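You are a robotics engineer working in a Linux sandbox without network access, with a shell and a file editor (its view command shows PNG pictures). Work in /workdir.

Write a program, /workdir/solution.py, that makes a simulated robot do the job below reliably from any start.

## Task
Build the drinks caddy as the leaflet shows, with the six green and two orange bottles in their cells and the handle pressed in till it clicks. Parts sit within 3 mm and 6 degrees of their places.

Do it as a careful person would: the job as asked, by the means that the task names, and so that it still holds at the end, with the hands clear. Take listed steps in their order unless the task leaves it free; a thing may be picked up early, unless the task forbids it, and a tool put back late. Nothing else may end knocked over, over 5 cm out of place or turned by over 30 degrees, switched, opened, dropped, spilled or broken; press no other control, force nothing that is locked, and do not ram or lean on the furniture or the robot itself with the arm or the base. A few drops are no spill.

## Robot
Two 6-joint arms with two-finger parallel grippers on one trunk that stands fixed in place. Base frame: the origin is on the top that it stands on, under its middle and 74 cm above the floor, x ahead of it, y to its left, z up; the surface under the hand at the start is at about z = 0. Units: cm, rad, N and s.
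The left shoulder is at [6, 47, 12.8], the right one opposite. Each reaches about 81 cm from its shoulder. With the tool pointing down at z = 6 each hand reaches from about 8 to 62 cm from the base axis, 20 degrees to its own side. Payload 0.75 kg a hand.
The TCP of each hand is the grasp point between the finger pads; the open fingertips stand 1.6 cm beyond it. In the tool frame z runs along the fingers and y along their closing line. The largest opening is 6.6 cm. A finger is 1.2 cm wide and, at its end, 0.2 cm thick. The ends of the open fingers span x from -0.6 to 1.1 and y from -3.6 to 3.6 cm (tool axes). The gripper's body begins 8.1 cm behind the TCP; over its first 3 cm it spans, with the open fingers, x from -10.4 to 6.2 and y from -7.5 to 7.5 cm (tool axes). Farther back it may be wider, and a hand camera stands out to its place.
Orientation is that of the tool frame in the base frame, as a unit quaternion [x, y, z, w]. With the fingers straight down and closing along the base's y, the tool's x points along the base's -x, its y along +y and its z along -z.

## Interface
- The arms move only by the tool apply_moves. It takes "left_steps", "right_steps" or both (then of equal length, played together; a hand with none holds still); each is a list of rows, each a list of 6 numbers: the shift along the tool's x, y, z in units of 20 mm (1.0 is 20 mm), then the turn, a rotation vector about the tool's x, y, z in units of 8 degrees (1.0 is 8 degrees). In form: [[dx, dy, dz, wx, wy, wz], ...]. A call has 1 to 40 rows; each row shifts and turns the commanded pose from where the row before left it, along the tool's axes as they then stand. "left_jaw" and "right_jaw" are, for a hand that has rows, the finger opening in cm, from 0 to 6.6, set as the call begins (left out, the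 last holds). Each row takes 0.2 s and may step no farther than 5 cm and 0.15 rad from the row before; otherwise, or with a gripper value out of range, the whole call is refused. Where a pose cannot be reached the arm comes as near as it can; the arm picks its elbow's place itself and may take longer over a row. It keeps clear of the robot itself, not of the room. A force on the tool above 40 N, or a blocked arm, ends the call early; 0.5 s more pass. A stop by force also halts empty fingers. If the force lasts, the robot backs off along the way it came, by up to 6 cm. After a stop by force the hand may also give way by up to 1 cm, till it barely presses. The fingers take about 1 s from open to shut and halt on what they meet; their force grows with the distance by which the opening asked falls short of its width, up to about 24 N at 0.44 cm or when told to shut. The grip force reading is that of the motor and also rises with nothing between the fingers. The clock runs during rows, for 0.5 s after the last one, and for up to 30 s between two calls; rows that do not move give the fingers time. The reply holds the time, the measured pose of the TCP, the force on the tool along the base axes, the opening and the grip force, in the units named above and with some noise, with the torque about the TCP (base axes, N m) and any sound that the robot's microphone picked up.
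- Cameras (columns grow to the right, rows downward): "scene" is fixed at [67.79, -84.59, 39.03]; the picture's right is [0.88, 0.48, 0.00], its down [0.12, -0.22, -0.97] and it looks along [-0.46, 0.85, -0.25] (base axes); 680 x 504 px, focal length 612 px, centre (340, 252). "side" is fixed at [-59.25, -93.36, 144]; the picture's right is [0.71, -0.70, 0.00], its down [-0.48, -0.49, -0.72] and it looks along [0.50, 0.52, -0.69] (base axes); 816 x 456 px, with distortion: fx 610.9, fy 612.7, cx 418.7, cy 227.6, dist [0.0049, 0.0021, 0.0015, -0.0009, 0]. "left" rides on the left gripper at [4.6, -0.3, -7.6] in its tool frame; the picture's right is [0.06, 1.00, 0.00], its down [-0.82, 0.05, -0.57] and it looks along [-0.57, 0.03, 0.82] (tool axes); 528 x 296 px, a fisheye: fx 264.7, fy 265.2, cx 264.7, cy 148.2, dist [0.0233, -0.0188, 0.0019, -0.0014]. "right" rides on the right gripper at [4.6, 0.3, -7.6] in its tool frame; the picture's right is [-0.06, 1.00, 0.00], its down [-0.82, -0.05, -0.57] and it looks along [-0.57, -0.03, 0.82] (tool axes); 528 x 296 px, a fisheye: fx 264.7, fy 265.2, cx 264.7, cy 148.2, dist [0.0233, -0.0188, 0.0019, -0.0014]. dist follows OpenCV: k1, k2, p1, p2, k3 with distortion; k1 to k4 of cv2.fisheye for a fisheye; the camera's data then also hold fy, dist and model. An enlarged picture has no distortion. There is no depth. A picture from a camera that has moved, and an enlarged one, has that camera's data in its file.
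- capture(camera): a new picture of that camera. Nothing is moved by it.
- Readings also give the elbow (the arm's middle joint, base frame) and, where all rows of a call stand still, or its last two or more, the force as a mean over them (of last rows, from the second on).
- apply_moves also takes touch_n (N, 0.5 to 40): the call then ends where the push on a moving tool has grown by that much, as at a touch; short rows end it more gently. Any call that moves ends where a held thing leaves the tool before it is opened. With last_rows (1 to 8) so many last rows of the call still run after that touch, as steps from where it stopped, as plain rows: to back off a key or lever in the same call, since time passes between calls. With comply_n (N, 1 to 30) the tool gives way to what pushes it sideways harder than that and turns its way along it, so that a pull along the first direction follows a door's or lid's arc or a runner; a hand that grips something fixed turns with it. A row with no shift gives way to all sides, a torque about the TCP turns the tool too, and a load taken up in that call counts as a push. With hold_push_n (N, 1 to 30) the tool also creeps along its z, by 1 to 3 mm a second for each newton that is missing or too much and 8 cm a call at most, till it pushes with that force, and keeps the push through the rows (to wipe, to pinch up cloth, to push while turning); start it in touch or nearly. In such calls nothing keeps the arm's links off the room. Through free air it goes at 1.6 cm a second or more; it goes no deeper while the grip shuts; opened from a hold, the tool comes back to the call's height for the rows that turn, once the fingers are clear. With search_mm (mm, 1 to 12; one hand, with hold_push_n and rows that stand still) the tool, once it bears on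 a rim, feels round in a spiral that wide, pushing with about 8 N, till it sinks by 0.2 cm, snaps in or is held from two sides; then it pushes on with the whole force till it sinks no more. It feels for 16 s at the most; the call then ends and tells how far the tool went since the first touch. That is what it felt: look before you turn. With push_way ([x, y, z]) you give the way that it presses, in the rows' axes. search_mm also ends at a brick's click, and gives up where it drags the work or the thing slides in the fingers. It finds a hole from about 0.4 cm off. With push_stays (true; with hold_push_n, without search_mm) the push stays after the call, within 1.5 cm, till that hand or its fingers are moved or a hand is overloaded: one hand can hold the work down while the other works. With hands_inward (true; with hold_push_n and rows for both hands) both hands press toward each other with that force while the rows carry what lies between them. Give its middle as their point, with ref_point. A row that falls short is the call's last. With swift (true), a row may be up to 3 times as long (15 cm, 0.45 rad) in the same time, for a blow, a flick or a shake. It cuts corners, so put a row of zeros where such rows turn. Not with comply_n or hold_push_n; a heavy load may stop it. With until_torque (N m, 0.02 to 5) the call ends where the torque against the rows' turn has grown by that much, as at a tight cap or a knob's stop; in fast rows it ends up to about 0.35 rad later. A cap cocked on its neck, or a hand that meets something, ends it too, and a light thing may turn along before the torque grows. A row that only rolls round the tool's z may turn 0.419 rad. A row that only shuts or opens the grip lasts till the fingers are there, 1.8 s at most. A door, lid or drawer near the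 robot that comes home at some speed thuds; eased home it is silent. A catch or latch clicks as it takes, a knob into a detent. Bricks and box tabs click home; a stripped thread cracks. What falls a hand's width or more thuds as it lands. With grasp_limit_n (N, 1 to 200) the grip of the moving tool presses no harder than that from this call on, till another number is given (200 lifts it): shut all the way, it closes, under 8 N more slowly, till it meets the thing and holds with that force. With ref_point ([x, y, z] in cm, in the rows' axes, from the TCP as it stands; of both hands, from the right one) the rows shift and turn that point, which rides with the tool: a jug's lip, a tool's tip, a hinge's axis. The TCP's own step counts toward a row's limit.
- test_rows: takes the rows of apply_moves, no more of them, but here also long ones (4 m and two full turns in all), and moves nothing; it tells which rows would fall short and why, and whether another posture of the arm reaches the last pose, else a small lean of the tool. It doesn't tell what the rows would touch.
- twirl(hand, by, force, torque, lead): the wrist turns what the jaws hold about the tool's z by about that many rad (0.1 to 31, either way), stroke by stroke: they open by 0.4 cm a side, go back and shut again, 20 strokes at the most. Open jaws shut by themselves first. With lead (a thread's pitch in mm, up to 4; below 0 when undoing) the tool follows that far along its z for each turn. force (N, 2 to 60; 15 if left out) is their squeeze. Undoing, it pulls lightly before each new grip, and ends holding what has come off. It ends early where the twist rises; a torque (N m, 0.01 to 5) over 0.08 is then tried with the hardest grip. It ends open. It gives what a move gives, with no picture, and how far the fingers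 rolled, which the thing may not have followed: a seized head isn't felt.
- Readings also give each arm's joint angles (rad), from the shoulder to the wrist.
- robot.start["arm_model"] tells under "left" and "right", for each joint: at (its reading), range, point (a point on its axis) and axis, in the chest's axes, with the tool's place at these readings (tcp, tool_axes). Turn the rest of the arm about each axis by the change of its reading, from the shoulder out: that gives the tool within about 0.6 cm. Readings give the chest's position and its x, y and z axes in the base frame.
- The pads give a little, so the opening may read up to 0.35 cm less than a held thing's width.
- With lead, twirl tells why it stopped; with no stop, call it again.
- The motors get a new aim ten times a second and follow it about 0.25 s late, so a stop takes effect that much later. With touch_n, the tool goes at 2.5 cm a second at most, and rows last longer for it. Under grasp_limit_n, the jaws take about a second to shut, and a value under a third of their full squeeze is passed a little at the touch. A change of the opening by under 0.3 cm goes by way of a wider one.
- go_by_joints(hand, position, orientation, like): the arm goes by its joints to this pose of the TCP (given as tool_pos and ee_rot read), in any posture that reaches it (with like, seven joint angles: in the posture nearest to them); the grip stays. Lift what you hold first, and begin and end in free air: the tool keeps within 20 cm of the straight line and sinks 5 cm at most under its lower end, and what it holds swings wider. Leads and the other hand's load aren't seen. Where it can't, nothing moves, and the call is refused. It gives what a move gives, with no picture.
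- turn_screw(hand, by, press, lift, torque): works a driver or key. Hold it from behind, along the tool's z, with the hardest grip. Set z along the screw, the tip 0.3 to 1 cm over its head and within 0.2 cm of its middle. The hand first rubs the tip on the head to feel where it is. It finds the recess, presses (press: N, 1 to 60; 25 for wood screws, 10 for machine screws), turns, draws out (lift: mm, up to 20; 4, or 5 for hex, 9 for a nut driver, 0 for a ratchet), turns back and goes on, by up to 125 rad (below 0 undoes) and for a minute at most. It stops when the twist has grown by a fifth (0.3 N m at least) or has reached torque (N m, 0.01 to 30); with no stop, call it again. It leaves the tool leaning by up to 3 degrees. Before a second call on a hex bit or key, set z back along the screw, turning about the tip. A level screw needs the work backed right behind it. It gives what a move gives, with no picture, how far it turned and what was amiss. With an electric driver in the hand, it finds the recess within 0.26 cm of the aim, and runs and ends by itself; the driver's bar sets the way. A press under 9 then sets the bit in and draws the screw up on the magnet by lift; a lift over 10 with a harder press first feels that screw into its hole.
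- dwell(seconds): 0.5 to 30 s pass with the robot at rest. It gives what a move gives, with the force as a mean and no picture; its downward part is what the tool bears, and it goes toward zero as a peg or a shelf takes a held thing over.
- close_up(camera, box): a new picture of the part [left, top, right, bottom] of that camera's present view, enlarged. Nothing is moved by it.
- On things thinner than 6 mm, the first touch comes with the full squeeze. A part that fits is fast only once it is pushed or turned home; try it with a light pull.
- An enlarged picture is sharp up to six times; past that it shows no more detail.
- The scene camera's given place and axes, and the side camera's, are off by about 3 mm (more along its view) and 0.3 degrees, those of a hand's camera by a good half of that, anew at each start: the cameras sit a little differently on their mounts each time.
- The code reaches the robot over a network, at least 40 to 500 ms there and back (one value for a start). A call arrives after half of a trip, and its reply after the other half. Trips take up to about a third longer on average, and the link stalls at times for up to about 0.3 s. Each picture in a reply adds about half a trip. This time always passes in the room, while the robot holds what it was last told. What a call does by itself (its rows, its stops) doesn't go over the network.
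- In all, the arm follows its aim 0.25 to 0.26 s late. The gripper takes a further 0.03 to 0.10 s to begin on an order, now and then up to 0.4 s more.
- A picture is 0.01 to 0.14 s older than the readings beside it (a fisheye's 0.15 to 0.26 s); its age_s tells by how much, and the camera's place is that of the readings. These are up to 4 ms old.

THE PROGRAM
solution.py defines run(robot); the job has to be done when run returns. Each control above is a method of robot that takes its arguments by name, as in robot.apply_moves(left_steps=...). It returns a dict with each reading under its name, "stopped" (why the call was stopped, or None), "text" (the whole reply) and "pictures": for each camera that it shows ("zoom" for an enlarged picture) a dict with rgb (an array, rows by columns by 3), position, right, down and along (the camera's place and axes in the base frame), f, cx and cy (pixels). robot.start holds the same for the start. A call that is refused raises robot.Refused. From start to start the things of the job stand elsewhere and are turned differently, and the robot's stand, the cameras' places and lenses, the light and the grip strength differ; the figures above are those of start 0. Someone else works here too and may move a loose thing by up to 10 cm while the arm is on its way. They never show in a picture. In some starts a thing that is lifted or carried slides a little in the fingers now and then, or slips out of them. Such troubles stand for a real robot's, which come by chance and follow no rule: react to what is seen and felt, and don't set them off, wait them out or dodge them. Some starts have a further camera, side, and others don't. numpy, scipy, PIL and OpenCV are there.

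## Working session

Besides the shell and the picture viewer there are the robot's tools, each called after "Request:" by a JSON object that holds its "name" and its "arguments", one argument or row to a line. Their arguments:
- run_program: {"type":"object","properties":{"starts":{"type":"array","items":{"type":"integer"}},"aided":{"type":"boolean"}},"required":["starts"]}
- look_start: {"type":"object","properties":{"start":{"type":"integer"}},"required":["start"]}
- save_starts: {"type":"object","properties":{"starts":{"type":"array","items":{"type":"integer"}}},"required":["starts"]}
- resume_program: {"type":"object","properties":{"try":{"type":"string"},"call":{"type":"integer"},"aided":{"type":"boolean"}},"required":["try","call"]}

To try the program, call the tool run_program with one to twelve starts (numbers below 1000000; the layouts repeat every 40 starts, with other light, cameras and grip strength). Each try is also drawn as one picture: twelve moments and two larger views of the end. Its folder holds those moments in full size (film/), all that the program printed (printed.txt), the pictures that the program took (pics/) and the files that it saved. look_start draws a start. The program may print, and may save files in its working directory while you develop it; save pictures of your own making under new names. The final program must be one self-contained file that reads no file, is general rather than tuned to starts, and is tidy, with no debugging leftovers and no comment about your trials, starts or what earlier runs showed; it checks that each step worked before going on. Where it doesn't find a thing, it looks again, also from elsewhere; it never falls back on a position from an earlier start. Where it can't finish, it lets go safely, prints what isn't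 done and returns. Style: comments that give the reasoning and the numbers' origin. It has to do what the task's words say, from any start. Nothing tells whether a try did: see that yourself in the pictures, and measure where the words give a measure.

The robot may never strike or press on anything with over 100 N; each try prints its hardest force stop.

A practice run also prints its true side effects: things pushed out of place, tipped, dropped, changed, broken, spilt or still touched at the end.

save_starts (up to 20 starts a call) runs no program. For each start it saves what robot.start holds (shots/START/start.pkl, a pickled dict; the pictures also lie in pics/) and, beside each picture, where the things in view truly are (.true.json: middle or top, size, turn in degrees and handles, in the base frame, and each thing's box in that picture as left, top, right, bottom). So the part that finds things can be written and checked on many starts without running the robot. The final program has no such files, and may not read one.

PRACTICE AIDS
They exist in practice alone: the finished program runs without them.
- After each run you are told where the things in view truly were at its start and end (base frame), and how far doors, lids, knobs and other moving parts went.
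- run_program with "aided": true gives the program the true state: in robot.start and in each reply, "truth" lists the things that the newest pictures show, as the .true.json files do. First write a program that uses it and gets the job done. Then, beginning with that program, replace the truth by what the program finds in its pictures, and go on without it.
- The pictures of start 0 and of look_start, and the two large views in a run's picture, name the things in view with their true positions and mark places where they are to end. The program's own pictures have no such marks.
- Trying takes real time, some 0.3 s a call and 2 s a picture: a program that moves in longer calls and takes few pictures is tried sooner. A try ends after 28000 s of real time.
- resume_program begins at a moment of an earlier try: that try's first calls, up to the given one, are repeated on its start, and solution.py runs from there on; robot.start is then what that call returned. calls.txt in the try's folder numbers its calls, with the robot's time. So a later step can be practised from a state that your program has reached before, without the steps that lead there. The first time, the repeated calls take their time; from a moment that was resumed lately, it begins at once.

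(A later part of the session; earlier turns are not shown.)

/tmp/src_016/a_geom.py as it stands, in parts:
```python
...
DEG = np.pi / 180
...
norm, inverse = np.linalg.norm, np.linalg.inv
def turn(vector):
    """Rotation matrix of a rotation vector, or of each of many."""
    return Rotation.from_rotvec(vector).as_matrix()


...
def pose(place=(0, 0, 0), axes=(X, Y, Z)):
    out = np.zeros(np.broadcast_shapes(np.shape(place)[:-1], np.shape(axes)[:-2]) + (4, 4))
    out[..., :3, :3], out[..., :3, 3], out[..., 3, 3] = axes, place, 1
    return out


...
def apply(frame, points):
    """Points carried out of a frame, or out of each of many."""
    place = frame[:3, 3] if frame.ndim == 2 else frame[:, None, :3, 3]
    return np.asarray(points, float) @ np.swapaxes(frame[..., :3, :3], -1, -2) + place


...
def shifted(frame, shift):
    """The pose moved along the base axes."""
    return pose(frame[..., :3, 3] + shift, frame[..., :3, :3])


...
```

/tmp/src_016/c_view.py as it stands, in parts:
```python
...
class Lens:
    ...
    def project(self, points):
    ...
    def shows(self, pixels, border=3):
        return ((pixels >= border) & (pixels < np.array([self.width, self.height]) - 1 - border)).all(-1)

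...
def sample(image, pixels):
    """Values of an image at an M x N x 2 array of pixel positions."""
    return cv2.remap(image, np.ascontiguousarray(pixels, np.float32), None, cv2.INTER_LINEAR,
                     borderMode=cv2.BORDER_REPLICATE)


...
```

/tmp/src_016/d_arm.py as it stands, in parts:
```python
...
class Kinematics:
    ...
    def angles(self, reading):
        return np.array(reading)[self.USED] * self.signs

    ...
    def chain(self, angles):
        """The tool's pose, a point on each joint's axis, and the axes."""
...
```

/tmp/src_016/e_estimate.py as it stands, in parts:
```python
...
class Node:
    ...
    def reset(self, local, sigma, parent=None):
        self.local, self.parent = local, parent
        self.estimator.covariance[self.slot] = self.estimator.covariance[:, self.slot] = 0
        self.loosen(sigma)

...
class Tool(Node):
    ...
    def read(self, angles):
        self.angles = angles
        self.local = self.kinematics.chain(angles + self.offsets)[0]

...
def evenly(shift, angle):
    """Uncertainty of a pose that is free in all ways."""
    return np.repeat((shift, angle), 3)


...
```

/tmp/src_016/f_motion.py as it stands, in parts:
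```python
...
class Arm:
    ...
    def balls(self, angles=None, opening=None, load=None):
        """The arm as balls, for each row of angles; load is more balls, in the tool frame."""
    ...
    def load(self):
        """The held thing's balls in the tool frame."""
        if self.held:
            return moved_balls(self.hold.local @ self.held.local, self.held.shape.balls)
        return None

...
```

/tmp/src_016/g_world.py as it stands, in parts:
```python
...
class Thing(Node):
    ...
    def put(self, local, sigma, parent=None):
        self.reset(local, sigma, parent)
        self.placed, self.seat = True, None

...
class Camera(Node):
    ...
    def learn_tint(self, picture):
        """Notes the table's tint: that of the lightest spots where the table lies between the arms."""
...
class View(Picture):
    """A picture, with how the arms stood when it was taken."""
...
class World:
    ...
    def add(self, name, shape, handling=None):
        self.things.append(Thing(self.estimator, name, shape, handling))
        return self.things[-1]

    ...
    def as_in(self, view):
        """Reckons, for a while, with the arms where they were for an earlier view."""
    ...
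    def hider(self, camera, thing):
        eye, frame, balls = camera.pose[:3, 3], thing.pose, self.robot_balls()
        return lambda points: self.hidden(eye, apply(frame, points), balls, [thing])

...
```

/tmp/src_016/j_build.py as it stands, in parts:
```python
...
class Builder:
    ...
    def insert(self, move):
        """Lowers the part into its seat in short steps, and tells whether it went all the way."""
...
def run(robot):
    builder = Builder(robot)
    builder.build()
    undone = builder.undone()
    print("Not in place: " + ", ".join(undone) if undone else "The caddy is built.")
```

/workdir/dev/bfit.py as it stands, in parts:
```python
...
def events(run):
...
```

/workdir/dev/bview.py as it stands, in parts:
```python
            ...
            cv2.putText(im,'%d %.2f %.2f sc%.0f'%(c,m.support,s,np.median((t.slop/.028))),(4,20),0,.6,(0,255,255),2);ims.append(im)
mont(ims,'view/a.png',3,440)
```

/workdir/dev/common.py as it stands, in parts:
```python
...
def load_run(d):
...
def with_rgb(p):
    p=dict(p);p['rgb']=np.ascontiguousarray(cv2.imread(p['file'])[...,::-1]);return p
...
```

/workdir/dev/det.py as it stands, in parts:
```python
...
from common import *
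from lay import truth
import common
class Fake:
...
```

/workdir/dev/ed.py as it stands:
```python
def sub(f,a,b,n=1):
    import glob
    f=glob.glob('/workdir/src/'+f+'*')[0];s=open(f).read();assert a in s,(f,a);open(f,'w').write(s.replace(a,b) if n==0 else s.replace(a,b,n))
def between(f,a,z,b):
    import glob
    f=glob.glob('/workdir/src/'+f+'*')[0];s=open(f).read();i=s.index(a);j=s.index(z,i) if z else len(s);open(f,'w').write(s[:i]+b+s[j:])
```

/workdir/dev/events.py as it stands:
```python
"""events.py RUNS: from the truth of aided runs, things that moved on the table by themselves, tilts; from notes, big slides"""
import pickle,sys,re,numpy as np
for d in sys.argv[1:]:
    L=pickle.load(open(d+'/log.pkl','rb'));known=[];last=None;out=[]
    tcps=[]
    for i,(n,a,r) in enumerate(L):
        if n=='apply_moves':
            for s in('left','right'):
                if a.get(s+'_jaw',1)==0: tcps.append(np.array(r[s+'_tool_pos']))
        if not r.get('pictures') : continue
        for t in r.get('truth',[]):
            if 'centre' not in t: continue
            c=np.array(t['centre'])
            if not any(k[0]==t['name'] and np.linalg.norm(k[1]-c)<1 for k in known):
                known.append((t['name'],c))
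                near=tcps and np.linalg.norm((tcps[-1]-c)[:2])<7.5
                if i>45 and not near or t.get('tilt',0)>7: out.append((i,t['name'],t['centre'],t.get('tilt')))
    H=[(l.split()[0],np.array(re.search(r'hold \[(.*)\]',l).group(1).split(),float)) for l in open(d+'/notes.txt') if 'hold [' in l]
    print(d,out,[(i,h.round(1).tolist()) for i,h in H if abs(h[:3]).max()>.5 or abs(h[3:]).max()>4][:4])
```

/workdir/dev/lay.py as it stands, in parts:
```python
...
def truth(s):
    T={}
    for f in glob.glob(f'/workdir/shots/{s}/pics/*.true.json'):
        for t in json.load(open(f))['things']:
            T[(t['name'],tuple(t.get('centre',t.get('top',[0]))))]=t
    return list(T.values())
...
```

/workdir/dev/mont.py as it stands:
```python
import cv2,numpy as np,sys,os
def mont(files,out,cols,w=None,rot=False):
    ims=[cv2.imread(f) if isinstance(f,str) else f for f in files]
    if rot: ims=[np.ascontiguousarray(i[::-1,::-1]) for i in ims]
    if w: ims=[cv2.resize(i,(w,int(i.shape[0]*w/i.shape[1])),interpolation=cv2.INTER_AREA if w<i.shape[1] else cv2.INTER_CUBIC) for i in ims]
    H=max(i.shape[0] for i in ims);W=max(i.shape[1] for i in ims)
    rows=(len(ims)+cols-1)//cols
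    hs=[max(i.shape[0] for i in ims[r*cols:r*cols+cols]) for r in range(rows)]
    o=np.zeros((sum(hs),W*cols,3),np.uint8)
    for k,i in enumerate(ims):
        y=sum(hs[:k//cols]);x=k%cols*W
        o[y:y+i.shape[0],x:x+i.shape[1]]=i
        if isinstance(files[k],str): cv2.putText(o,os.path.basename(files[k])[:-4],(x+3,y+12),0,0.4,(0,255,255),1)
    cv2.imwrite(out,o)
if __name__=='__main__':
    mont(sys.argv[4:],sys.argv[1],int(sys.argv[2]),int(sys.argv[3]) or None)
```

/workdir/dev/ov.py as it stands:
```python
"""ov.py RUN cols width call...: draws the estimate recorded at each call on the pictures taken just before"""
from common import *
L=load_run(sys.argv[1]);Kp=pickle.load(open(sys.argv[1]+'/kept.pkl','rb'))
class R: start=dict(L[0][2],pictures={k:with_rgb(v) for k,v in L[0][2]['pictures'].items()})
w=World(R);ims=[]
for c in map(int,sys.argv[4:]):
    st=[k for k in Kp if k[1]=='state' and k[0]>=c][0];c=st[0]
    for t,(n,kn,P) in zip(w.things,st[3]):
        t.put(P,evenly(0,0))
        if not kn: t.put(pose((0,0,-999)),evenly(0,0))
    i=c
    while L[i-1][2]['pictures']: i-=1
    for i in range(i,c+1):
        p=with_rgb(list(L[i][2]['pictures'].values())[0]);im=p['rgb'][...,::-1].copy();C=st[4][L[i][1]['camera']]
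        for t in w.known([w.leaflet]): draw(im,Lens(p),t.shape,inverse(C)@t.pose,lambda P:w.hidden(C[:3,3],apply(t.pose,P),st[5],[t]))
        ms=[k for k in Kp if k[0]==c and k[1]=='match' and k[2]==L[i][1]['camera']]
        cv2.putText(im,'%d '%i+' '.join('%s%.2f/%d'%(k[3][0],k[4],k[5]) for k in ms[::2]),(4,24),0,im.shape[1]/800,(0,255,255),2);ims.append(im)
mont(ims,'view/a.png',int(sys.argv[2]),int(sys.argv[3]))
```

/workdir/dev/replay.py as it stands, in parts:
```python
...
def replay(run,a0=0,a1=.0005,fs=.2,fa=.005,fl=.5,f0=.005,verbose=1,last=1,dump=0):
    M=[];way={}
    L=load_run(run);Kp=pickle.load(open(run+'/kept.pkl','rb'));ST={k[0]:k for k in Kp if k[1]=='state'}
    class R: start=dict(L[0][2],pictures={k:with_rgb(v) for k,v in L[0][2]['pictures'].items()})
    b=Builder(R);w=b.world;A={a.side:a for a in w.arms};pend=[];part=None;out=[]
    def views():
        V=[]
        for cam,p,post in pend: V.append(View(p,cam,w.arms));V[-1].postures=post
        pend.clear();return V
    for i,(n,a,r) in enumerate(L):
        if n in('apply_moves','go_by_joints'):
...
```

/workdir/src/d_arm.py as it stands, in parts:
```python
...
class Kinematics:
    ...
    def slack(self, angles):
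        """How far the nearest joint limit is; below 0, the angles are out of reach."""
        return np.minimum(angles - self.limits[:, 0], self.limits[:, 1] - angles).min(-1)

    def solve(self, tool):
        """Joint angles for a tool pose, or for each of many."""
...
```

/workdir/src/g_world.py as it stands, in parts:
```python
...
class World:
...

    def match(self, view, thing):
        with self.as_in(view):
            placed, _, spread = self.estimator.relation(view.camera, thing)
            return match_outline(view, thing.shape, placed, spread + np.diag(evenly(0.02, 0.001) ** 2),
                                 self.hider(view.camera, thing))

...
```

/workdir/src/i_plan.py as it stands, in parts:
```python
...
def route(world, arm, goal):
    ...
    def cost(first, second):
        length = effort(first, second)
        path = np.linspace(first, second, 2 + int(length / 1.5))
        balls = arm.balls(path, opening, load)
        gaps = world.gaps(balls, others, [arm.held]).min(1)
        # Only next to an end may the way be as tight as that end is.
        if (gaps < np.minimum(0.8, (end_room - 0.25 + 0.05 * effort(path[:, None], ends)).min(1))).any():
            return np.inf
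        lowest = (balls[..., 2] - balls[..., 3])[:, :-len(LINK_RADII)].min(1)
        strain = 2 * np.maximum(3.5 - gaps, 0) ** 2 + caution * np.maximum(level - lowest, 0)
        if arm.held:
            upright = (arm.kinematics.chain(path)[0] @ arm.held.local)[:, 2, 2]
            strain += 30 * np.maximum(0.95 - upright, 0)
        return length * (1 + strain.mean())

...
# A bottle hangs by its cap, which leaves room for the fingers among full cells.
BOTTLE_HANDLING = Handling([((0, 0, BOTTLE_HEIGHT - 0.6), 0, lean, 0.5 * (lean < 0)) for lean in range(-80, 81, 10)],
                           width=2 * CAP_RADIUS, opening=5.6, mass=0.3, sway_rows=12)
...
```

```bash
cd /workdir && python3 - <<'EOF'
s=open('dev/events.py').read()
s=s.replace("known=[];","known=[(t['name'],np.array(t['centre'])) for t in truth(int(d.split('start')[1])%40)];").replace("if i>45 and not near","if not near and not any(x in t['name'] for x in('holder','leaflet'))").replace("import pickle,","from lay import truth\nimport pickle,")
open('dev/events.py','w').write(s)
EOF
python3 dev/events.py runs/016* runs/013* runs/012* | cut -c1-300; python3 - <<'EOF'
import pickle,glob,collections,re
C=collections.Counter()
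for d in glob.glob('/workdir/runs/016*'):
    for n,a,r in pickle.load(open(d+'/log.pkl','rb')):
        for k in r: C[re.sub(r'(left|right)','S',k)+(':'+str(r[k]) if 'heard' in k else '')]+=1
print(C)
EOF
grep -h "grip " runs/016*/notes.txt | awk '{k=$3; if($3=="handle") w=$4; else w=$5; a[k]=a[k]" "w} END{for(k in a) print k,a[k]}'
```

```text
runs/016_start102 [] []
runs/016_start105 [] []
runs/016_start111 [] []
runs/016_start118 [] []
runs/016_start82 [] []
runs/016_start83 [] []
runs/016_start84 [(428, 'lime soda bottle', [35.1, 11.1, 25.4], 18), (449, 'lime soda bottle', [41.3, -27.1, 11.1], 13)] [('[431]', [-0.6, 0.0, -0.1, 0.2, 17.4, 0.2]), ('[452]', [-0.8, 0.0, -0.1, 0.0, 30.1, 0.1]), ('[455]', [-0.8, 0.0, -0.1, 0.0, 30.1, 0.1]), ('[468]', [-0.8, 0.0, -0.1, -0.0, 30.0, 
runs/016_start86 [] []
runs/016_start88 [] [('[115]', [0.0, 0.0, -0.1, -0.0, 4.4, -0.0]), ('[122]', [0.0, 0.0, -0.1, 0.1, 4.6, -0.0]), ('[133]', [0.0, 0.0, -0.1, 0.1, 4.6, 0.0])]
runs/016_start91 [] []
runs/016_start94 [] []
runs/016_start98 [] []
runs/013_start0 [] [('[234]', [0.2, 0.0, -0.7, 1.6, 0.0, -2.0]), ('[239]', [0.2, 0.0, -0.8, 2.2, -0.5, -2.6]), ('[247]', [0.1, 0.0, -1.0, 1.8, -0.4, -2.2]), ('[256]', [0.1, 0.0, -1.1, 1.6, 0.7, -1.9])]
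runs/013_start1 [] [('[389]', [0.8, -0.0, 0.7, -0.3, 1.3, 0.2]), ('[398]', [0.7, -0.0, 0.8, -0.4, 1.8, 0.2]), ('[408]', [0.7, -0.0, 0.8, -0.7, 3.5, 0.4]), ('[431]', [-0.2, 0.0, -0.6, -0.4, -0.8, 0.0])]
runs/013_start6 [] []
runs/012_start0 [] []
runs/012_start1 [] [('[137]', [0.2, 0.0, -0.0, -0.3, -5.4, -0.3]), ('[143]', [0.2, 0.0, -0.0, -0.3, -5.3, -0.3]), ('[155]', [0.2, 0.0, 0.1, 0.2, -6.1, -0.3])]
runs/012_start6 [(59, 'long divider', [38.1, 14.7, 7.3], 13)] [('[62]', [0.2, 0.1, -0.3, 0.8, -13.8, -0.1]), ('[67]', [0.2, 0.1, -0.4, 0.0, -13.7, -0.3]), ('[73]', [0.2, 0.1, -0.3, -0.0, -13.5, 0.2]), ('[82]', [0.4, 0.1, -0.3, 0.8, -23.4, 0.6])]
Counter({'S_tool_pos': 8260, 'S_ee_rot': 8260, 'S_ft_force': 8260, 'S_torque': 8260, 'S_width': 8260, 'S_finger_force': 8260, 'S_joint angles': 8260, 'S_elbow': 8260, 'stopped': 6669, 'text': 6669, 'truth': 6669, 'pictures': 6669, 'wall': 6657, 't': 4130, 'chest position': 4130, 'chest axes': 4130, "S joints allow a turn about the tool's z of": 4092, 'taken': 854, 'S_mean force': 740, '3.34 times; it has an f, cx and cy of its own': 189, '4.46 times; it has an f, cx and cy of its own': 43, '3.33 times; it has an f, cx and cy of its own': 34, '4.42 times; it has an f, cx and cy of its own': 33, 'every row is in reach': 24, '1.53 times; it has an f, cx and cy of its own': 20, '1.98 times; it has an f, cx and cy of its own': 18, '1.99 times; it has an f, cx and cy of its own': 16, '1.59 times; it has an f, cx and cy of its own': 16, '1.54 times; it has an f, cx and cy of its own': 15, '1.52 times; it has an f, cx and cy of its own': 15, '3.05 times; it has an f, cx and cy of its own': 15, '1.74 times; it has an f, cx and cy of its own': 15, '4.22 times; it has an f, cx and cy of its own': 15, '2.00 times; it has an f, cx and cy of its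 own': 14, '2.01 times; it has an f, cx and cy of its own': 13, '1.56 times; it has an f, cx and cy of its own': 13, '1.92 times; it has an f, cx and cy of its own': 13, 'arm_model': 12, '3.29 times; it has an f, cx and cy of its own': 12, '1.57 times; it has an f, cx and cy of its own': 12, '1.93 times; it has an f, cx and cy of its own': 12, '1.43 times; it has an f, cx and cy of its own': 12, '1.95 times; it has an f, cx and cy of its own': 11, '1.60 times; it has an f, cx and cy of its own': 11, '2.90 times; it has an f, cx and cy of its own': 11, 'heard:snap': 11, '1.83 times; it has an f, cx and cy of its own': 11, '3.12 times; it has an f, cx and cy of its own': 11, '1.97 times; it has an f, cx and cy of its own': 10, '1.61 times; it has an f, cx and cy of its own': 10, '1.71 times; it has an f, cx and cy of its own': 10, '3.11 times; it has an f, cx and cy of its own': 10, '1.50 times; it has an f, cx and cy of its own': 10, '1.55 times; it has an f, cx and cy of its own': 10, '1.76 times; it has an f, cx and cy of its own': 9, '2.79 times; it has an f, cx and cy of its own': 9, '1.77 times; it has an f, cx and cy of its own': 9, '1.80 times; it has an f, cx and cy of its own': 9, '2.22 times; it has an f, cx and cy of its own': 9, '2.02 times; it has an f, cx and cy of its own': 9, '2.14 times; it has an f, cx and cy of its own': 9, '1.94 times; it has an f, cx and cy of its own': 9, '2.67 times; it has an f, cx and cy of its own': 9, '1.72 times; it has an f, cx and cy of its own': 9, '1.70 times; it has an f, cx and cy of its own': 9, '2.85 times; it has an f, cx and cy of its own': 8, '1.75 times; it has an f, cx and cy of its own': 8, '2.41 times; it has an f, cx and cy of its own': 8, '1.42 times; it has an f, cx and cy of its own': 8, '1.63 times; it has an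 f, cx and cy of its own': 8, '1.81 times; it has an f, cx and cy of its own': 8, '1.65 times; it has an f, cx and cy of its own': 8, '1.91 times; it has an f, cx and cy of its own': 8, '1.90 times; it has an f, cx and cy of its own': 8, '1.58 times; it has an f, cx and cy of its own': 8, '2.83 times; it has an f, cx and cy of its own': 8, '2.12 times; it has an f, cx and cy of its own': 8, '2.43 times; it has an f, cx and cy of its own': 8, '0.47 times; it has an f, cx and cy of its own': 8, '1.45 times; it has an f, cx and cy of its own': 8, '4.15 times; it has an f, cx and cy of its own': 8, '1.20 times; it has an f, cx and cy of its own': 7, '2.91 times; it has an f, cx and cy of its own': 7, '2.08 times; it has an f, cx and cy of its own': 7, '2.94 times; it has an f, cx and cy of its own': 7, '1.78 times; it has an f, cx and cy of its own': 7, '1.51 times; it has an f, cx and cy of its own': 7, '2.04 times; it has an f, cx and cy of its own': 7, '1.88 times; it has an f, cx and cy of its own': 7, '4.44 times; it has an f, cx and cy of its own': 7, '2.46 times; it has an f, cx and cy of its own': 7, '3.10 times; it has an f, cx and cy of its own': 7, '2.55 times; it has an f, cx and cy of its own': 7, '2.98 times; it has an f, cx and cy of its own': 7, '2.29 times; it has an f, cx and cy of its own': 7, '2.93 times; it has an f, cx and cy of its own': 7, '2.30 times; it has an f, cx and cy of its own': 7, '2.38 times; it has an f, cx and cy of its own': 7, '2.71 times; it has an f, cx and cy of its own': 7, '1.82 times; it has an f, cx and cy of its own': 7, '1.87 times; it has an f, cx and cy of its own': 7, '1.62 times; it has an f, cx and cy of its own': 7, '3.35 times; it has an f, cx and cy of its own': 7, '2.60 times; it has an f, cx and cy of its own': 7, '2.03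 times; it has an f, cx and cy of its own': 6, '2.10 times; it has an f, cx and cy of its own': 6, '2.07 times; it has an f, cx and cy of its own': 6, '2.26 times; it has an f, cx and cy of its own': 6, '2.96 times; it has an f, cx and cy of its own': 6, '3.06 times; it has an f, cx and cy of its own': 6, '2.77 times; it has an f, cx and cy of its own': 6, '2.48 times; it has an f, cx and cy of its own': 6, '2.39 times; it has an f, cx and cy of its own': 6, '3.08 times; it has an f, cx and cy of its own': 6, '3.57 times; it has an f, cx and cy of its own': 6, '3.25 times; it has an f, cx and cy of its own': 6, '1.79 times; it has an f, cx and cy of its own': 6, '2.37 times; it has an f, cx and cy of its own': 6, '3.50 times; it has an f, cx and cy of its own': 6, '3.14 times; it has an f, cx and cy of its own': 6, '1.67 times; it has an f, cx and cy of its own': 6, '1.73 times; it has an f, cx and cy of its own': 6, '2.13 times; it has an f, cx and cy of its own': 6, '1.85 times; it has an f, cx and cy of its own': 6, '2.09 times; it has an f, cx and cy of its own': 6, '1.69 times; it has an f, cx and cy of its own': 6, '4.17 times; it has an f, cx and cy of its own': 6, '2.99 times; it has an f, cx and cy of its own': 5, '3.19 times; it has an f, cx and cy of its own': 5, '3.00 times; it has an f, cx and cy of its own': 5, '2.70 times; it has an f, cx and cy of its own': 5, '1.14 times; it has an f, cx and cy of its own': 5, '2.75 times; it has an f, cx and cy of its own': 5, '2.18 times; it has an f, cx and cy of its own': 5, '2.82 times; it has an f, cx and cy of its own': 5, '3.07 times; it has an f, cx and cy of its own': 5, '3.04 times; it has an f, cx and cy of its own': 5, '1.48 times; it has an f, cx and cy of its own': 5, '2.89 times; it has an f, cx and cy of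 its own': 5, '2.97 times; it has an f, cx and cy of its own': 5, '2.88 times; it has an f, cx and cy of its own': 5, '1.66 times; it has an f, cx and cy of its own': 5, '2.34 times; it has an f, cx and cy of its own': 5, '2.33 times; it has an f, cx and cy of its own': 5, '1.64 times; it has an f, cx and cy of its own': 5, '2.23 times; it has an f, cx and cy of its own': 5, '2.50 times; it has an f, cx and cy of its own': 5, '1.96 times; it has an f, cx and cy of its own': 5, '2.81 times; it has an f, cx and cy of its own': 5, '2.68 times; it has an f, cx and cy of its own': 5, '2.54 times; it has an f, cx and cy of its own': 5, '1.46 times; it has an f, cx and cy of its own': 5, '2.35 times; it has an f, cx and cy of its own': 5, '2.87 times; it has an f, cx and cy of its own': 4, '2.49 times; it has an f, cx and cy of its own': 4, '2.05 times; it has an f, cx and cy of its own': 4, '2.28 times; it has an f, cx and cy of its own': 4, '2.74 times; it has an f, cx and cy of its own': 4, '3.36 times; it has an f, cx and cy of its own': 4, '3.31 times; it has an f, cx and cy of its own': 4, '3.15 times; it has an f, cx and cy of its own': 4, '2.72 times; it has an f, cx and cy of its own': 4, '2.19 times; it has an f, cx and cy of its own': 4, '2.86 times; it has an f, cx and cy of its own': 4, '2.16 times; it has an f, cx and cy of its own': 4, '3.01 times; it has an f, cx and cy of its own': 4, '3.17 times; it has an f, cx and cy of its own': 4, '3.02 times; it has an f, cx and cy of its own': 4, '2.06 times; it has an f, cx and cy of its own': 4, '2.42 times; it has an f, cx and cy of its own': 4, '1.32 times; it has an f, cx and cy of its own': 4, '1.49 times; it has an f, cx and cy of its own': 4, '2.32 times; it has an f, cx and cy of its own': 4, '3.45 times; it has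 an f, cx and cy of its own': 4, '3.37 times; it has an f, cx and cy of its own': 4, '2.21 times; it has an f, cx and cy of its own': 4, '2.92 times; it has an f, cx and cy of its own': 4, '2.11 times; it has an f, cx and cy of its own': 4, '3.16 times; it has an f, cx and cy of its own': 4, '2.24 times; it has an f, cx and cy of its own': 4, '3.65 times; it has an f, cx and cy of its own': 4, '1.36 times; it has an f, cx and cy of its own': 4, '2.25 times; it has an f, cx and cy of its own': 4, '4.00 times; it has an f, cx and cy of its own': 4, '1.84 times; it has an f, cx and cy of its own': 4, '2.52 times; it has an f, cx and cy of its own': 4, '3.09 times; it has an f, cx and cy of its own': 4, '1.09 times; it has an f, cx and cy of its own': 3, '2.45 times; it has an f, cx and cy of its own': 3, '2.17 times; it has an f, cx and cy of its own': 3, '4.20 times; it has an f, cx and cy of its own': 3, '1.68 times; it has an f, cx and cy of its own': 3, '3.88 times; it has an f, cx and cy of its own': 3, '2.15 times; it has an f, cx and cy of its own': 3, '1.40 times; it has an f, cx and cy of its own': 3, '2.95 times; it has an f, cx and cy of its own': 3, '2.80 times; it has an f, cx and cy of its own': 3, '2.62 times; it has an f, cx and cy of its own': 3, '1.16 times; it has an f, cx and cy of its own': 3, '3.22 times; it has an f, cx and cy of its own': 3, '3.13 times; it has an f, cx and cy of its own': 3, '4.25 times; it has an f, cx and cy of its own': 3, '4.28 times; it has an f, cx and cy of its own': 3, '2.63 times; it has an f, cx and cy of its own': 3, '3.41 times; it has an f, cx and cy of its own': 3, '2.73 times; it has an f, cx and cy of its own': 3, '3.52 times; it has an f, cx and cy of its own': 3, '2.31 times; it has an f, cx and cy of its own': 3,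 '2.40 times; it has an f, cx and cy of its own': 3, '3.71 times; it has an f, cx and cy of its own': 3, '1.28 times; it has an f, cx and cy of its own': 3, '3.27 times; it has an f, cx and cy of its own': 3, '1.37 times; it has an f, cx and cy of its own': 3, '3.38 times; it has an f, cx and cy of its own': 3, '1.27 times; it has an f, cx and cy of its own': 3, 'S hand out of reach, approached as far as the arm can': 2, '3.68 times; it has an f, cx and cy of its own': 2, '3.24 times; it has an f, cx and cy of its own': 2, '3.54 times; it has an f, cx and cy of its own': 2, '2.20 times; it has an f, cx and cy of its own': 2, '3.43 times; it has an f, cx and cy of its own': 2, '3.47 times; it has an f, cx and cy of its own': 2, '1.22 times; it has an f, cx and cy of its own': 2, '2.84 times; it has an f, cx and cy of its own': 2, '1.38 times; it has an f, cx and cy of its own': 2, '2.27 times; it has an f, cx and cy of its own': 2, '1.15 times; it has an f, cx and cy of its own': 2, '2.61 times; it has an f, cx and cy of its own': 2, '2.47 times; it has an f, cx and cy of its own': 2, '1.47 times; it has an f, cx and cy of its own': 2, '1.25 times; it has an f, cx and cy of its own': 2, '1.89 times; it has an f, cx and cy of its own': 2, '3.26 times; it has an f, cx and cy of its own': 2, '1.06 times; it has an f, cx and cy of its own': 2, '2.65 times; it has an f, cx and cy of its own': 2, '2.76 times; it has an f, cx and cy of its own': 2, '3.21 times; it has an f, cx and cy of its own': 2, '3.60 times; it has an f, cx and cy of its own': 2, '3.73 times; it has an f, cx and cy of its own': 2, '2.66 times; it has an f, cx and cy of its own': 2, '4.10 times; it has an f, cx and cy of its own': 2, '2.36 times; it has an f, cx and cy of its own': 2, '1.41 times; it has an f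, cx and cy of its own': 2, '3.91 times; it has an f, cx and cy of its own': 2, '2.64 times; it has an f, cx and cy of its own': 2, '2.51 times; it has an f, cx and cy of its own': 2, '3.55 times; it has an f, cx and cy of its own': 2, '1.86 times; it has an f, cx and cy of its own': 2, '1.13 times; it has an f, cx and cy of its own': 2, '2.56 times; it has an f, cx and cy of its own': 2, '3.03 times; it has an f, cx and cy of its own': 2, '1.24 times; it has an f, cx and cy of its own': 2, '1.33 times; it has an f, cx and cy of its own': 2, '2.57 times; it has an f, cx and cy of its own': 2, '1.11 times; it has an f, cx and cy of its own': 2, '2.44 times; it has an f, cx and cy of its own': 2, '4.72 times; it has an f, cx and cy of its own': 1, '4.65 times; it has an f, cx and cy of its own': 1, '3.20 times; it has an f, cx and cy of its own': 1, '4.38 times; it has an f, cx and cy of its own': 1, '4.34 times; it has an f, cx and cy of its own': 1, '4.16 times; it has an f, cx and cy of its own': 1, '5.48 times; it has an f, cx and cy of its own': 1, '5.46 times; it has an f, cx and cy of its own': 1, '4.94 times; it has an f, cx and cy of its own': 1, '5.40 times; it has an f, cx and cy of its own': 1, '3.18 times; it has an f, cx and cy of its own': 1, '2.69 times; it has an f, cx and cy of its own': 1, '4.52 times; it has an f, cx and cy of its own': 1, '3.40 times; it has an f, cx and cy of its own': 1, '3.48 times; it has an f, cx and cy of its own': 1, '3.76 times; it has an f, cx and cy of its own': 1, '1.44 times; it has an f, cx and cy of its own': 1, '2.78 times; it has an f, cx and cy of its own': 1, '1.18 times; it has an f, cx and cy of its own': 1, '4.24 times; it has an f, cx and cy of its own': 1, '3.32 times; it has an f, cx and cy of its own': 1, '4.27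 times; it has an f, cx and cy of its own': 1, '3.97 times; it has an f, cx and cy of its own': 1, '1.29 times; it has an f, cx and cy of its own': 1, '3.70 times; it has an f, cx and cy of its own': 1, '3.82 times; it has an f, cx and cy of its own': 1, '1.17 times; it has an f, cx and cy of its own': 1, '3.62 times; it has an f, cx and cy of its own': 1, '5.10 times; it has an f, cx and cy of its own': 1, '4.29 times; it has an f, cx and cy of its own': 1, '3.59 times; it has an f, cx and cy of its own': 1, '3.23 times; it has an f, cx and cy of its own': 1, '3.63 times; it has an f, cx and cy of its own': 1, '1.07 times; it has an f, cx and cy of its own': 1, '0.82 times; it has an f, cx and cy of its own': 1, '1.01 times; it has an f, cx and cy of its own': 1, '3.61 times; it has an f, cx and cy of its own': 1, '1.12 times; it has an f, cx and cy of its own': 1, '3.94 times; it has an f, cx and cy of its own': 1, '4.06 times; it has an f, cx and cy of its own': 1, '1.35 times; it has an f, cx and cy of its own': 1, '3.75 times; it has an f, cx and cy of its own': 1, '3.56 times; it has an f, cx and cy of its own': 1, '5.50 times; it has an f, cx and cy of its own': 1, '5.57 times; it has an f, cx and cy of its own': 1})
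orange  2.98 2.95 2.98 2.85 2.98 2.97 2.97 2.94 2.94 2.97 2.97 2.96 2.92 2.97 2.95 2.99 2.96 2.95 2.95 2.95 2.97 2.97 2.96 2.96
short  0.53 0.53 0.53 0.53 0.50 0.50 0.50 0.50 0.53 0.53 0.53 0.51 0.51 0.51 0.51 0.51 0.51 0.51 0.53 0.53 0.53 0.52 0.52 0.52 0.52 0.52 0.52 0.53 0.53 0.53 0.50 0.50 0.50 0.53 0.53 0.53 0.52 0.52 0.52
long  0.50 0.50 0.53 0.51 0.51 0.51 0.50 0.50 0.51 0.50 0.51 0.49
handle  1.92 1.74 1.92 1.73 1.94 1.74 1.73 1.95 1.94 1.93 1.75 1.92
green  2.98 2.95 2.98 2.98 2.98 2.98 2.95 2.95 2.95 2.97 2.95 2.98 2.98 2.98 2.98 2.98 2.98 2.94 2.97 2.97 2.97 2.97 2.94 2.97 2.94 2.94 2.98 2.98 2.98 2.98 2.97 2.97 2.97 2.97 2.97 2.97 2.94 2.84 2.96 2.96 2.96 2.96 2.96 2.95 2.95 2.95 2.92 2.95 2.92 2.98 2.98 2.98 2.98 2.98 2.98 3.07 2.98 2.95 2.95 2.95 2.95 2.95 2.95 2.92 2.97 2.94 2.97 2.97 2.92 2.97 2.96 2.96 2.96 2.96 2.96 2.96
```

```bash
cd /workdir && cat > /tmp/e.py <<'EOF'
import sys;sys.path.insert(0,'dev')
from ed import *
sub('d_','''        """How far the nearest joint limit is; below 0, the angles are out of reach."""
        return np.minimum(angles - self.limits[:, 0], self.limits[:, 1] - angles).min(-1)''','''        """How far the nearest joint limit is; below 0, the angles are out of reach."""
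        # The wrist has to stay ahead of the waist's axis, or the waist would flip round.
        ahead = self.upper * np.sin(angles[..., 1] + self.crook) + self.fore * np.sin(angles[..., 1] + angles[..., 2])
        return np.minimum(np.minimum(angles - self.limits[:, 0], self.limits[:, 1] - angles).min(-1), (ahead - 5) / 15)''')
sub('i_','''            upright = (arm.kinematics.chain(path)[0] @ arm.held.local)[:, 2, 2]
            strain += 30 * np.maximum(0.95 - upright, 0)''','''            # Tipped far, a bottle swings round between the pads and creeps out of them.
            tilt = np.arccos(np.clip((arm.kinematics.chain(path)[0] @ arm.hold.local @ arm.held.local)[:, 2, 2], -1, 1))
            if tilt.max() > max(25 * DEG, tilt[0] + 0.1):
                return np.inf
            strain += 10 * tilt ** 2''')
sub('i_','for lean in range(-80, 81, 10)]','for lean in range(-20, 81, 10)]')
sub('g_','''    def match(self, view, thing):''','''    def presence(self, view, thing):
        """How much of the thing's colour shows where it should be; 1 if too little of it is in sight to tell."""
        points = thing.shape.balls[:, :3]
        with self.as_in(view):
            pixels = view.lens.project(apply(inverse(view.camera.pose) @ thing.pose, points))
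            seen = view.lens.shows(pixels) & ~self.hider(view.camera, thing)(points)
        return sample(view.colours[thing.shape.colour], pixels[None, seen]).mean() if seen.mean() > 0.4 else 1.0

    def match(self, view, thing):''')
EOF
python3 /tmp/e.py; cat > dev/states.py <<'EOF'
"""Rebuilds the world and the views at each recorded state of a run."""
from common import *
def states(run,want):
    L=load_run(run);Kp=pickle.load(open(run+'/kept.pkl','rb'))
    class R: start=dict(L[0][2],pictures={k:with_rgb(v) for k,v in L[0][2]['pictures'].items()})
    w=World(R);ST=[k for k in Kp if k[1]=='state']
    for n,a,r in L[1:ST[0][0]+1]:
        if n=='capture': w.cameras[a['camera']].learn_tint(with_rgb(list(r['pictures'].values())[0]))
    for st in ST:
        if not want(st): continue
        i=c=st[0]
        for t,(n,kn,P) in zip(w.things,st[3]): t.put(P,evenly(.02,.001));t.placed=kn
        for n,cam in w.cameras.items(): cam.reset(st[4][n],evenly(.03,.001))
        w.robot_balls=lambda:st[5]
        while L[i-1][2]['pictures']: i-=1
        V=[]
        for i in range(i,c+1):
            p=list(L[i][2]['pictures'].values())[0]
            if 'file' not in p: continue
            V.append(View(with_rgb(p),w.cameras[L[i][1]['camera']],[a.tool.angles for a in w.arms]));V[-1].file=p['file']
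        yield w,V,st,L
EOF
cat > /tmp/t.py <<'EOF'
import sys;sys.path.insert(0,'dev')
from states import *
rng=np.random.default_rng(0)
for d in sys.argv[1:]:
    D=collections.defaultdict(list)
    for w,V,st,L in states(d,lambda s:s[2].startswith('before')):
        for t in [w.caddy,w.rack,w.stand]+w.greens+w.oranges:
            if not t.known or t.pose[2,3]>.5 or not V: continue
            a=min(w.presence(v,t) for v in V);P=t.local;t.local=shifted(P,turn(rng.random()*7*Z)@X*rng.uniform(4,10));b=min(w.presence(v,t) for v in V);t.local=P
            D[t.name[0]].append((a,b))
    print(d[-4:],' | '.join('%s %s %s'%(k,np.percentile(np.array(v)[:,0],[0,10,50]),np.percentile(np.array(v)[:,1],[50,75])) for k,v in D.items()))
EOF
export OMP_NUM_THREADS=1; python3 /tmp/t.py runs/016_start1* > /tmp/p1 & python3 /tmp/t.py runs/016_start[89]* >/tmp/p2; wait; cat /tmp/p1 /tmp/p2
```

```text
t102 c [0.56 0.7  1.  ] [0.33 0.44] | d [0.87 0.88 0.92] [0.52 0.77] | h [0.95 0.95 1.  ] [0.17 0.31] | g [0.72 0.73 0.86] [0.   0.05] | o [0.58 0.68 0.88] [0.02 0.21]
t105 c [0.72 0.82 0.84] [0.27 0.38] | d [0.89 0.95 0.96] [0.46 0.56] | h [0.92 0.96 1.  ] [0.27 0.45] | g [0.54 0.66 0.71] [0.   0.03] | o [0.17 0.5  0.69] [0. 0.]
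t111 c [0.67 0.7  0.82] [0.24 0.45] | d [0.95 0.96 0.99] [0.52 0.73] | h [0.96 0.97 0.98] [0.46 0.55] | g [0.62 0.73 0.84] [0.04 0.36] | o [0.55 0.57 0.66] [0.   0.25]
t118 c [0.76 0.77 0.78] [0.45 1.  ] | d [0.96 0.97 0.97] [0.53 0.6 ] | h [0.91 0.94 0.99] [0.35 0.5 ] | g [0.   0.   0.81] [0.   0.01] | o [0.25 0.38 0.77] [0. 0.]
rt82 c [0.73 0.75 0.79] [0.25 0.3 ] | d [0.93 0.96 0.99] [0.45 0.56] | h [0.96 0.96 0.98] [0.15 0.2 ] | g [0.69 0.7  0.83] [0.   0.02] | o [0.71 0.73 0.85] [0. 0.]
rt83 c [0.84 0.86 0.92] [0.32 0.39] | d [0.95 0.96 0.98] [0.6 1. ] | h [0.9  0.9  0.95] [0.19 0.55] | g [0.69 0.7  0.94] [0.   0.09] | o [0.78 0.78 0.9 ] [0. 0.]
rt84 c [0.77 0.8  0.85] [0.27 0.53] | d [0.93 0.94 0.96] [0.6 0.7] | h [0.81 0.85 1.  ] [0.35 0.5 ] | g [0.33 0.67 0.95] [0.   0.29] | o [0.73 0.74 0.89] [0. 0.]
rt86 c [0.83 0.83 0.86] [0.57 0.68] | d [0.98 0.98 0.99] [0.51 0.68] | h [0.91 0.92 0.95] [0.5 1. ] | g [0.7  0.71 0.89] [0.   0.16] | o [0.36 0.68 0.89] [0. 0.]
rt88 c [0.81 0.82 0.88] [0.53 1.  ] | d [0.89 0.93 0.99] [0.58 0.69] | h [0.3  0.94 0.99] [0.37 0.53] | g [0.37 0.61 0.79] [0.   0.15] | o [0.46 0.56 0.75] [0. 0.]
rt91 c [0.72 0.72 0.82] [0.28 0.36] | d [0.94 0.96 0.99] [0.47 0.64] | h [0.97 1.   1.  ] [0.23 0.43] | g [0.72 0.75 0.78] [0. 0.] | o [0.42 0.61 0.66] [0. 0.]
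rt94 c [0.78 0.78 0.79] [0.27 0.37] | d [0.97 0.98 1.  ] [0.49 0.6 ] | h [0.97 0.97 1.  ] [0.44 0.62] | g [0.66 0.75 0.87] [0.   0.07] | o [0.55 0.7  0.82] [0. 0.]
rt98 c [0.8  0.82 0.86] [0.39 0.5 ] | d [0.9  0.93 1.  ] [0.53 0.61] | h [0.93 0.99 1.  ] [0.43 0.57] | g [0.43 0.43 0.74] [0.   0.06] | o [0.57 0.65 0.81] [0.02 0.26]
```

```bash
cd /workdir && cat > /tmp/t.py <<'EOF'
import sys;sys.path.insert(0,'dev')
from states import *
ims=[];seen=set()
for d in sys.argv[1:]:
    for w,V,st,L in states(d,lambda s:s[2].startswith('before')):
        for t in [w.caddy,w.rack,w.stand]+w.greens+w.oranges:
            if not t.known or t.pose[2,3]>.5 or not V: continue
            for v in V:
                a=w.presence(v,t);key=(d,v.camera.name,w.things.index(t))
                if a<.35 and key not in seen:
                    seen.add(key);print(d,st[0],t.name,t.pose[:2,3],v.camera.name,a)
                    im=cv2.imread(v.file);px=v.lens.project(apply(inverse(v.camera.pose),t.points()))
                    for p in px: cv2.circle(im,tuple(np.rint(p).astype(int)),1,(255,0,255),-1)
                    ims.append(cv2.resize(cv2.getRectSubPix(im,(200,200),tuple(map(float,px.mean(0)))),(400,400)))
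mont(ims[:9],'view/a.png',3,400)
EOF
export OMP_NUM_THREADS=1; python3 /tmp/t.py runs/016_start{118,105,84,88}
```

```text
runs/016_start118 37 green bottle [ 39.08 -16.02] scene 0.0
runs/016_start118 181 green bottle [ 19.01 -17.23] scene 0.09443934
runs/016_start118 286 orange bottle [ 29.1  -18.68] scene 0.25142244
runs/016_start105 490 orange bottle [ 24.43 -29.08] scene 0.25268158
runs/016_start84 112 green bottle [ 41.28 -28.8 ] scene 0.33395147
runs/016_start88 206 handle holder [51.34  5.76] right 0.30437496
```

View /workdir/view/a.png

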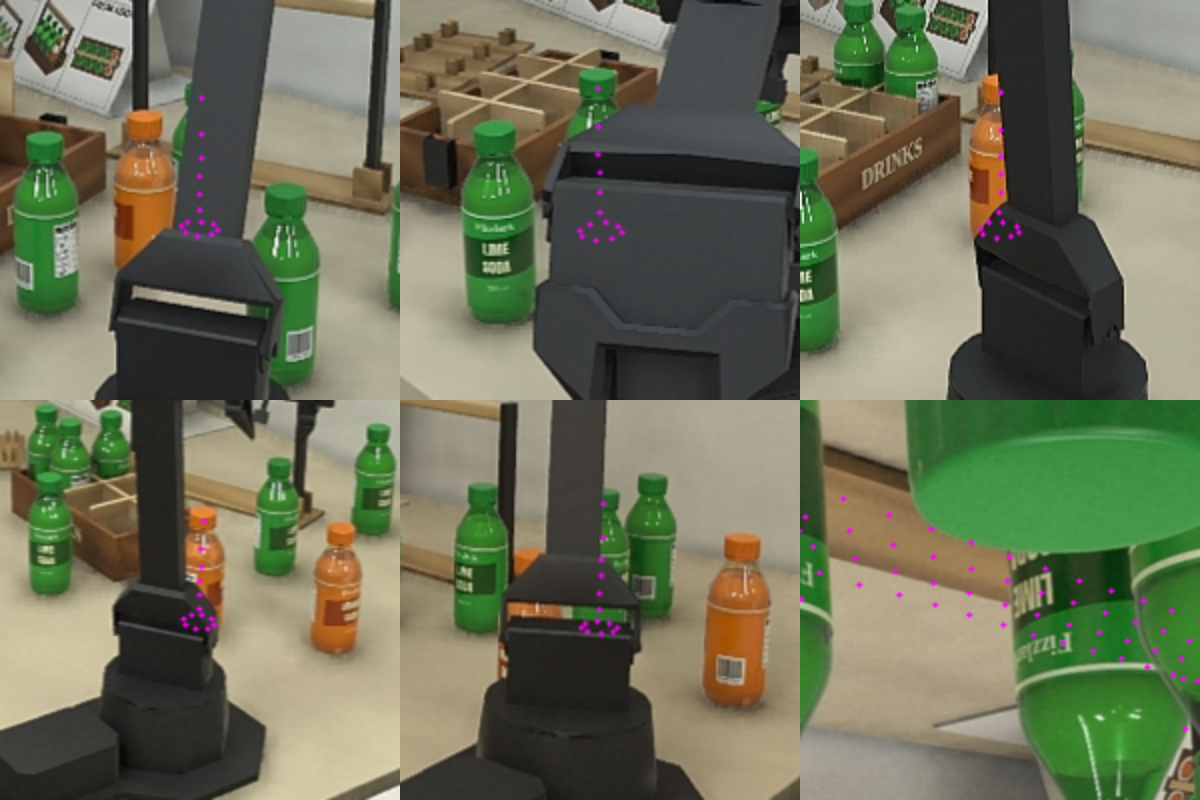

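```bash
cd /workdir && grep -E "^\[(19[0-9]|20[0-9]|21[0-9])\]" runs/016_start88/notes.txt | cut -c1-150 | grep -vE "lower|settle|route" | sed -n '6,44p'; python3 dev/ov.py runs/016_start88 3 520 206
```

```text
[200] costs [4.85 2.45 2.66 4.84 4.67] [2.45 2.48 2.48 2.45 2.47]
[200] MOVE green bottle right 4.67 [ 19.57 -28.86] [29.34 15.  ] [ 0.   0.  14.6] [ 0.77  0.   -0.64] False
[201]   guard? every row is in reach
[201]   lookouts 49 0.04
[206]   track caddy 0.05 0.41
[206]   track caddy 1.20 0.42
[206]   track divider holder 0.05 0.63
[206]   track divider holder 1.20 0.62
[206]   track handle holder 0.05 0.49
[206]   track handle holder 1.20 0.48
[206]   track green bottle 0.05 0.22
[206]   track green bottle 1.20 0.26
[206] GONE green bottle [39.91 -2.78  0.  ] [14 56 23]
[206]   track green bottle 0.05 0.35
[206]   track green bottle 1.20 0.37
[206]   track green bottle 0.05 0.15
[206]   track green bottle 1.20 0.34
[206]   track green bottle 0.05 0.41
[206]   track green bottle 1.20 0.51
[206]   track orange bottle 0.05 0.44
[206]   track orange bottle 1.20 0.44
[206] TROUBLE the green bottle isn't where it was
[213]   track caddy 0.05 0.69
[213]   track caddy 1.20 0.68
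[213]   track divider holder 0.05 0.64
[213]   track divider holder 1.20 0.64
[213]   track handle holder 0.05 0.65
[213]   track handle holder 1.20 0.66
[213]   track green bottle 0.05 0.58
[213]   track green bottle 1.20 0.57
[213]   track green bottle 0.05 0.54
[213]   track green bottle 1.20 0.54
[213]   track green bottle 0.05 0.43
[213]   track green bottle 1.20 0.44
[213]   track orange bottle 0.05 0.39
[213]   track orange bottle 1.20 0.38
[213]   track orange bottle 0.05 0.43
[213]   track orange bottle 1.20 0.41
[213]   place green 49.00 -30.00 -9.00 0.73
```

View /workdir/view/a.png

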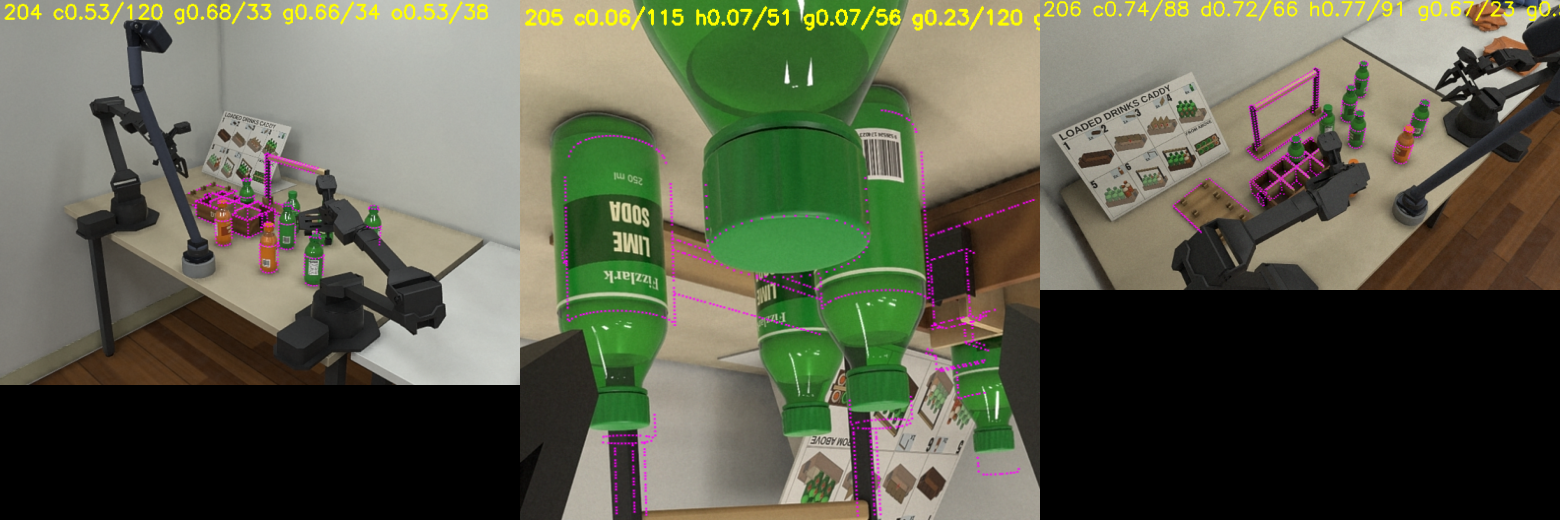

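```bash
cd /workdir && cat > /tmp/t.py <<'EOF'
import sys;sys.path.insert(0,'dev')
from common import *
def TP(r,s): return pose(r[s+'_tool_pos'],Rotation.from_quat(r[s+'_ee_rot']).as_matrix())
L=pickle.load(open('runs/016_start88/log.pkl','rb'))
for i in range(199,210):
    n,a,r=L[i]
    print(i,n,{k:(len(v) if 'steps' in k else v) for k,v in a.items()},r.get('t'),r.get('right_tool_pos'),r.get('right_joint angles'),r.get('right_ft_force'))
for d in sorted(glob.glob('runs/016*')):
    K=pickle.load(open(d+'/kept.pkl','rb'));D=collections.defaultdict(list)
    for k in K:
        if k[1]=='match' and k[2] in('left','right') and k[0]>35: D[k[0],k[2]].append((k[4],k[5]))
    S={k:np.average(np.array(v)[:,0],weights=np.array(v)[:,1]) for k,v in D.items()}
    print(d[-3:],len(S),np.median(list(S.values())).round(2),[(k[0],k[1][0],float(s.round(2))) for k,s in S.items() if s<.4])
EOF
python3 /tmp/t.py | cut -c1-260
```

```text
199 close_up {'camera': 'left', 'box': [147, 0, 401, 190]} None None None None
200 close_up {'camera': 'side', 'box': [317, 207, 477, 343]} None None None None
201 test_rows {'right_steps': 13} None None None None
202 apply_moves {'left_steps': 18, 'left_jaw': 6.6} 498.2 [32.85, 9.69, 18.43] [1.258, 0.45, 0.0, 1.4, -0.939, 0.529, 1.126] [1.2, 4.5, -1.2]
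203 apply_moves {'right_steps': 30, 'right_jaw': 5.6} 505.2 [16.11, -33.54, 17.98] [0.92, -1.3, 0.0, 2.702, 0.007, 0.922, 0.017] [0.7, 0.8, 3.5]
204 capture {'camera': 'scene'} None None None None
205 close_up {'camera': 'right', 'box': [200, 0, 317, 164]} None None None None
206 capture {'camera': 'side'} None None None None
207 apply_moves {'right_steps': 6, 'right_jaw': 5.6} 510.3 [16.1, -33.55, 17.89] [0.92, -1.3, 0.0, 2.704, 0.009, 0.922, 0.017] [0.8, 0.8, 1.9]
208 apply_moves {'left_steps': 27, 'left_jaw': 6.6} 517.2 [16.11, -33.57, 17.79] [0.901, -1.3, 0.0, 2.705, 0.028, 0.922, -0.005] [-0.1, 1.2, 1.5]
209 apply_moves {'right_steps': 36, 'right_jaw': 6.6} 525.9 [17.03, -47.09, 34.13] [-0.019, -0.716, 0.0, 1.772, 0.007, 2.08, -0.635] [0.3, 1.3, 2.4]
102 98 0.64 []
105 108 0.7 []
111 94 0.65 [(434, 'l', 0.27)]
118 101 0.69 []
t82 98 0.68 [(450, 'r', 0.38), (520, 'r', 0.24)]
t83 91 0.7 [(465, 'l', 0.39)]
t84 134 0.68 [(695, 'r', 0.0)]
t86 91 0.69 [(397, 'r', 0.37)]
t88 104 0.71 [(206, 'r', 0.19), (503, 'r', 0.36)]
t91 96 0.68 [(441, 'r', 0.29), (450, 'r', 0.38)]
t94 101 0.67 [(240, 'l', 0.38)]
t98 91 0.71 [(425, 'r', 0.39)]
```

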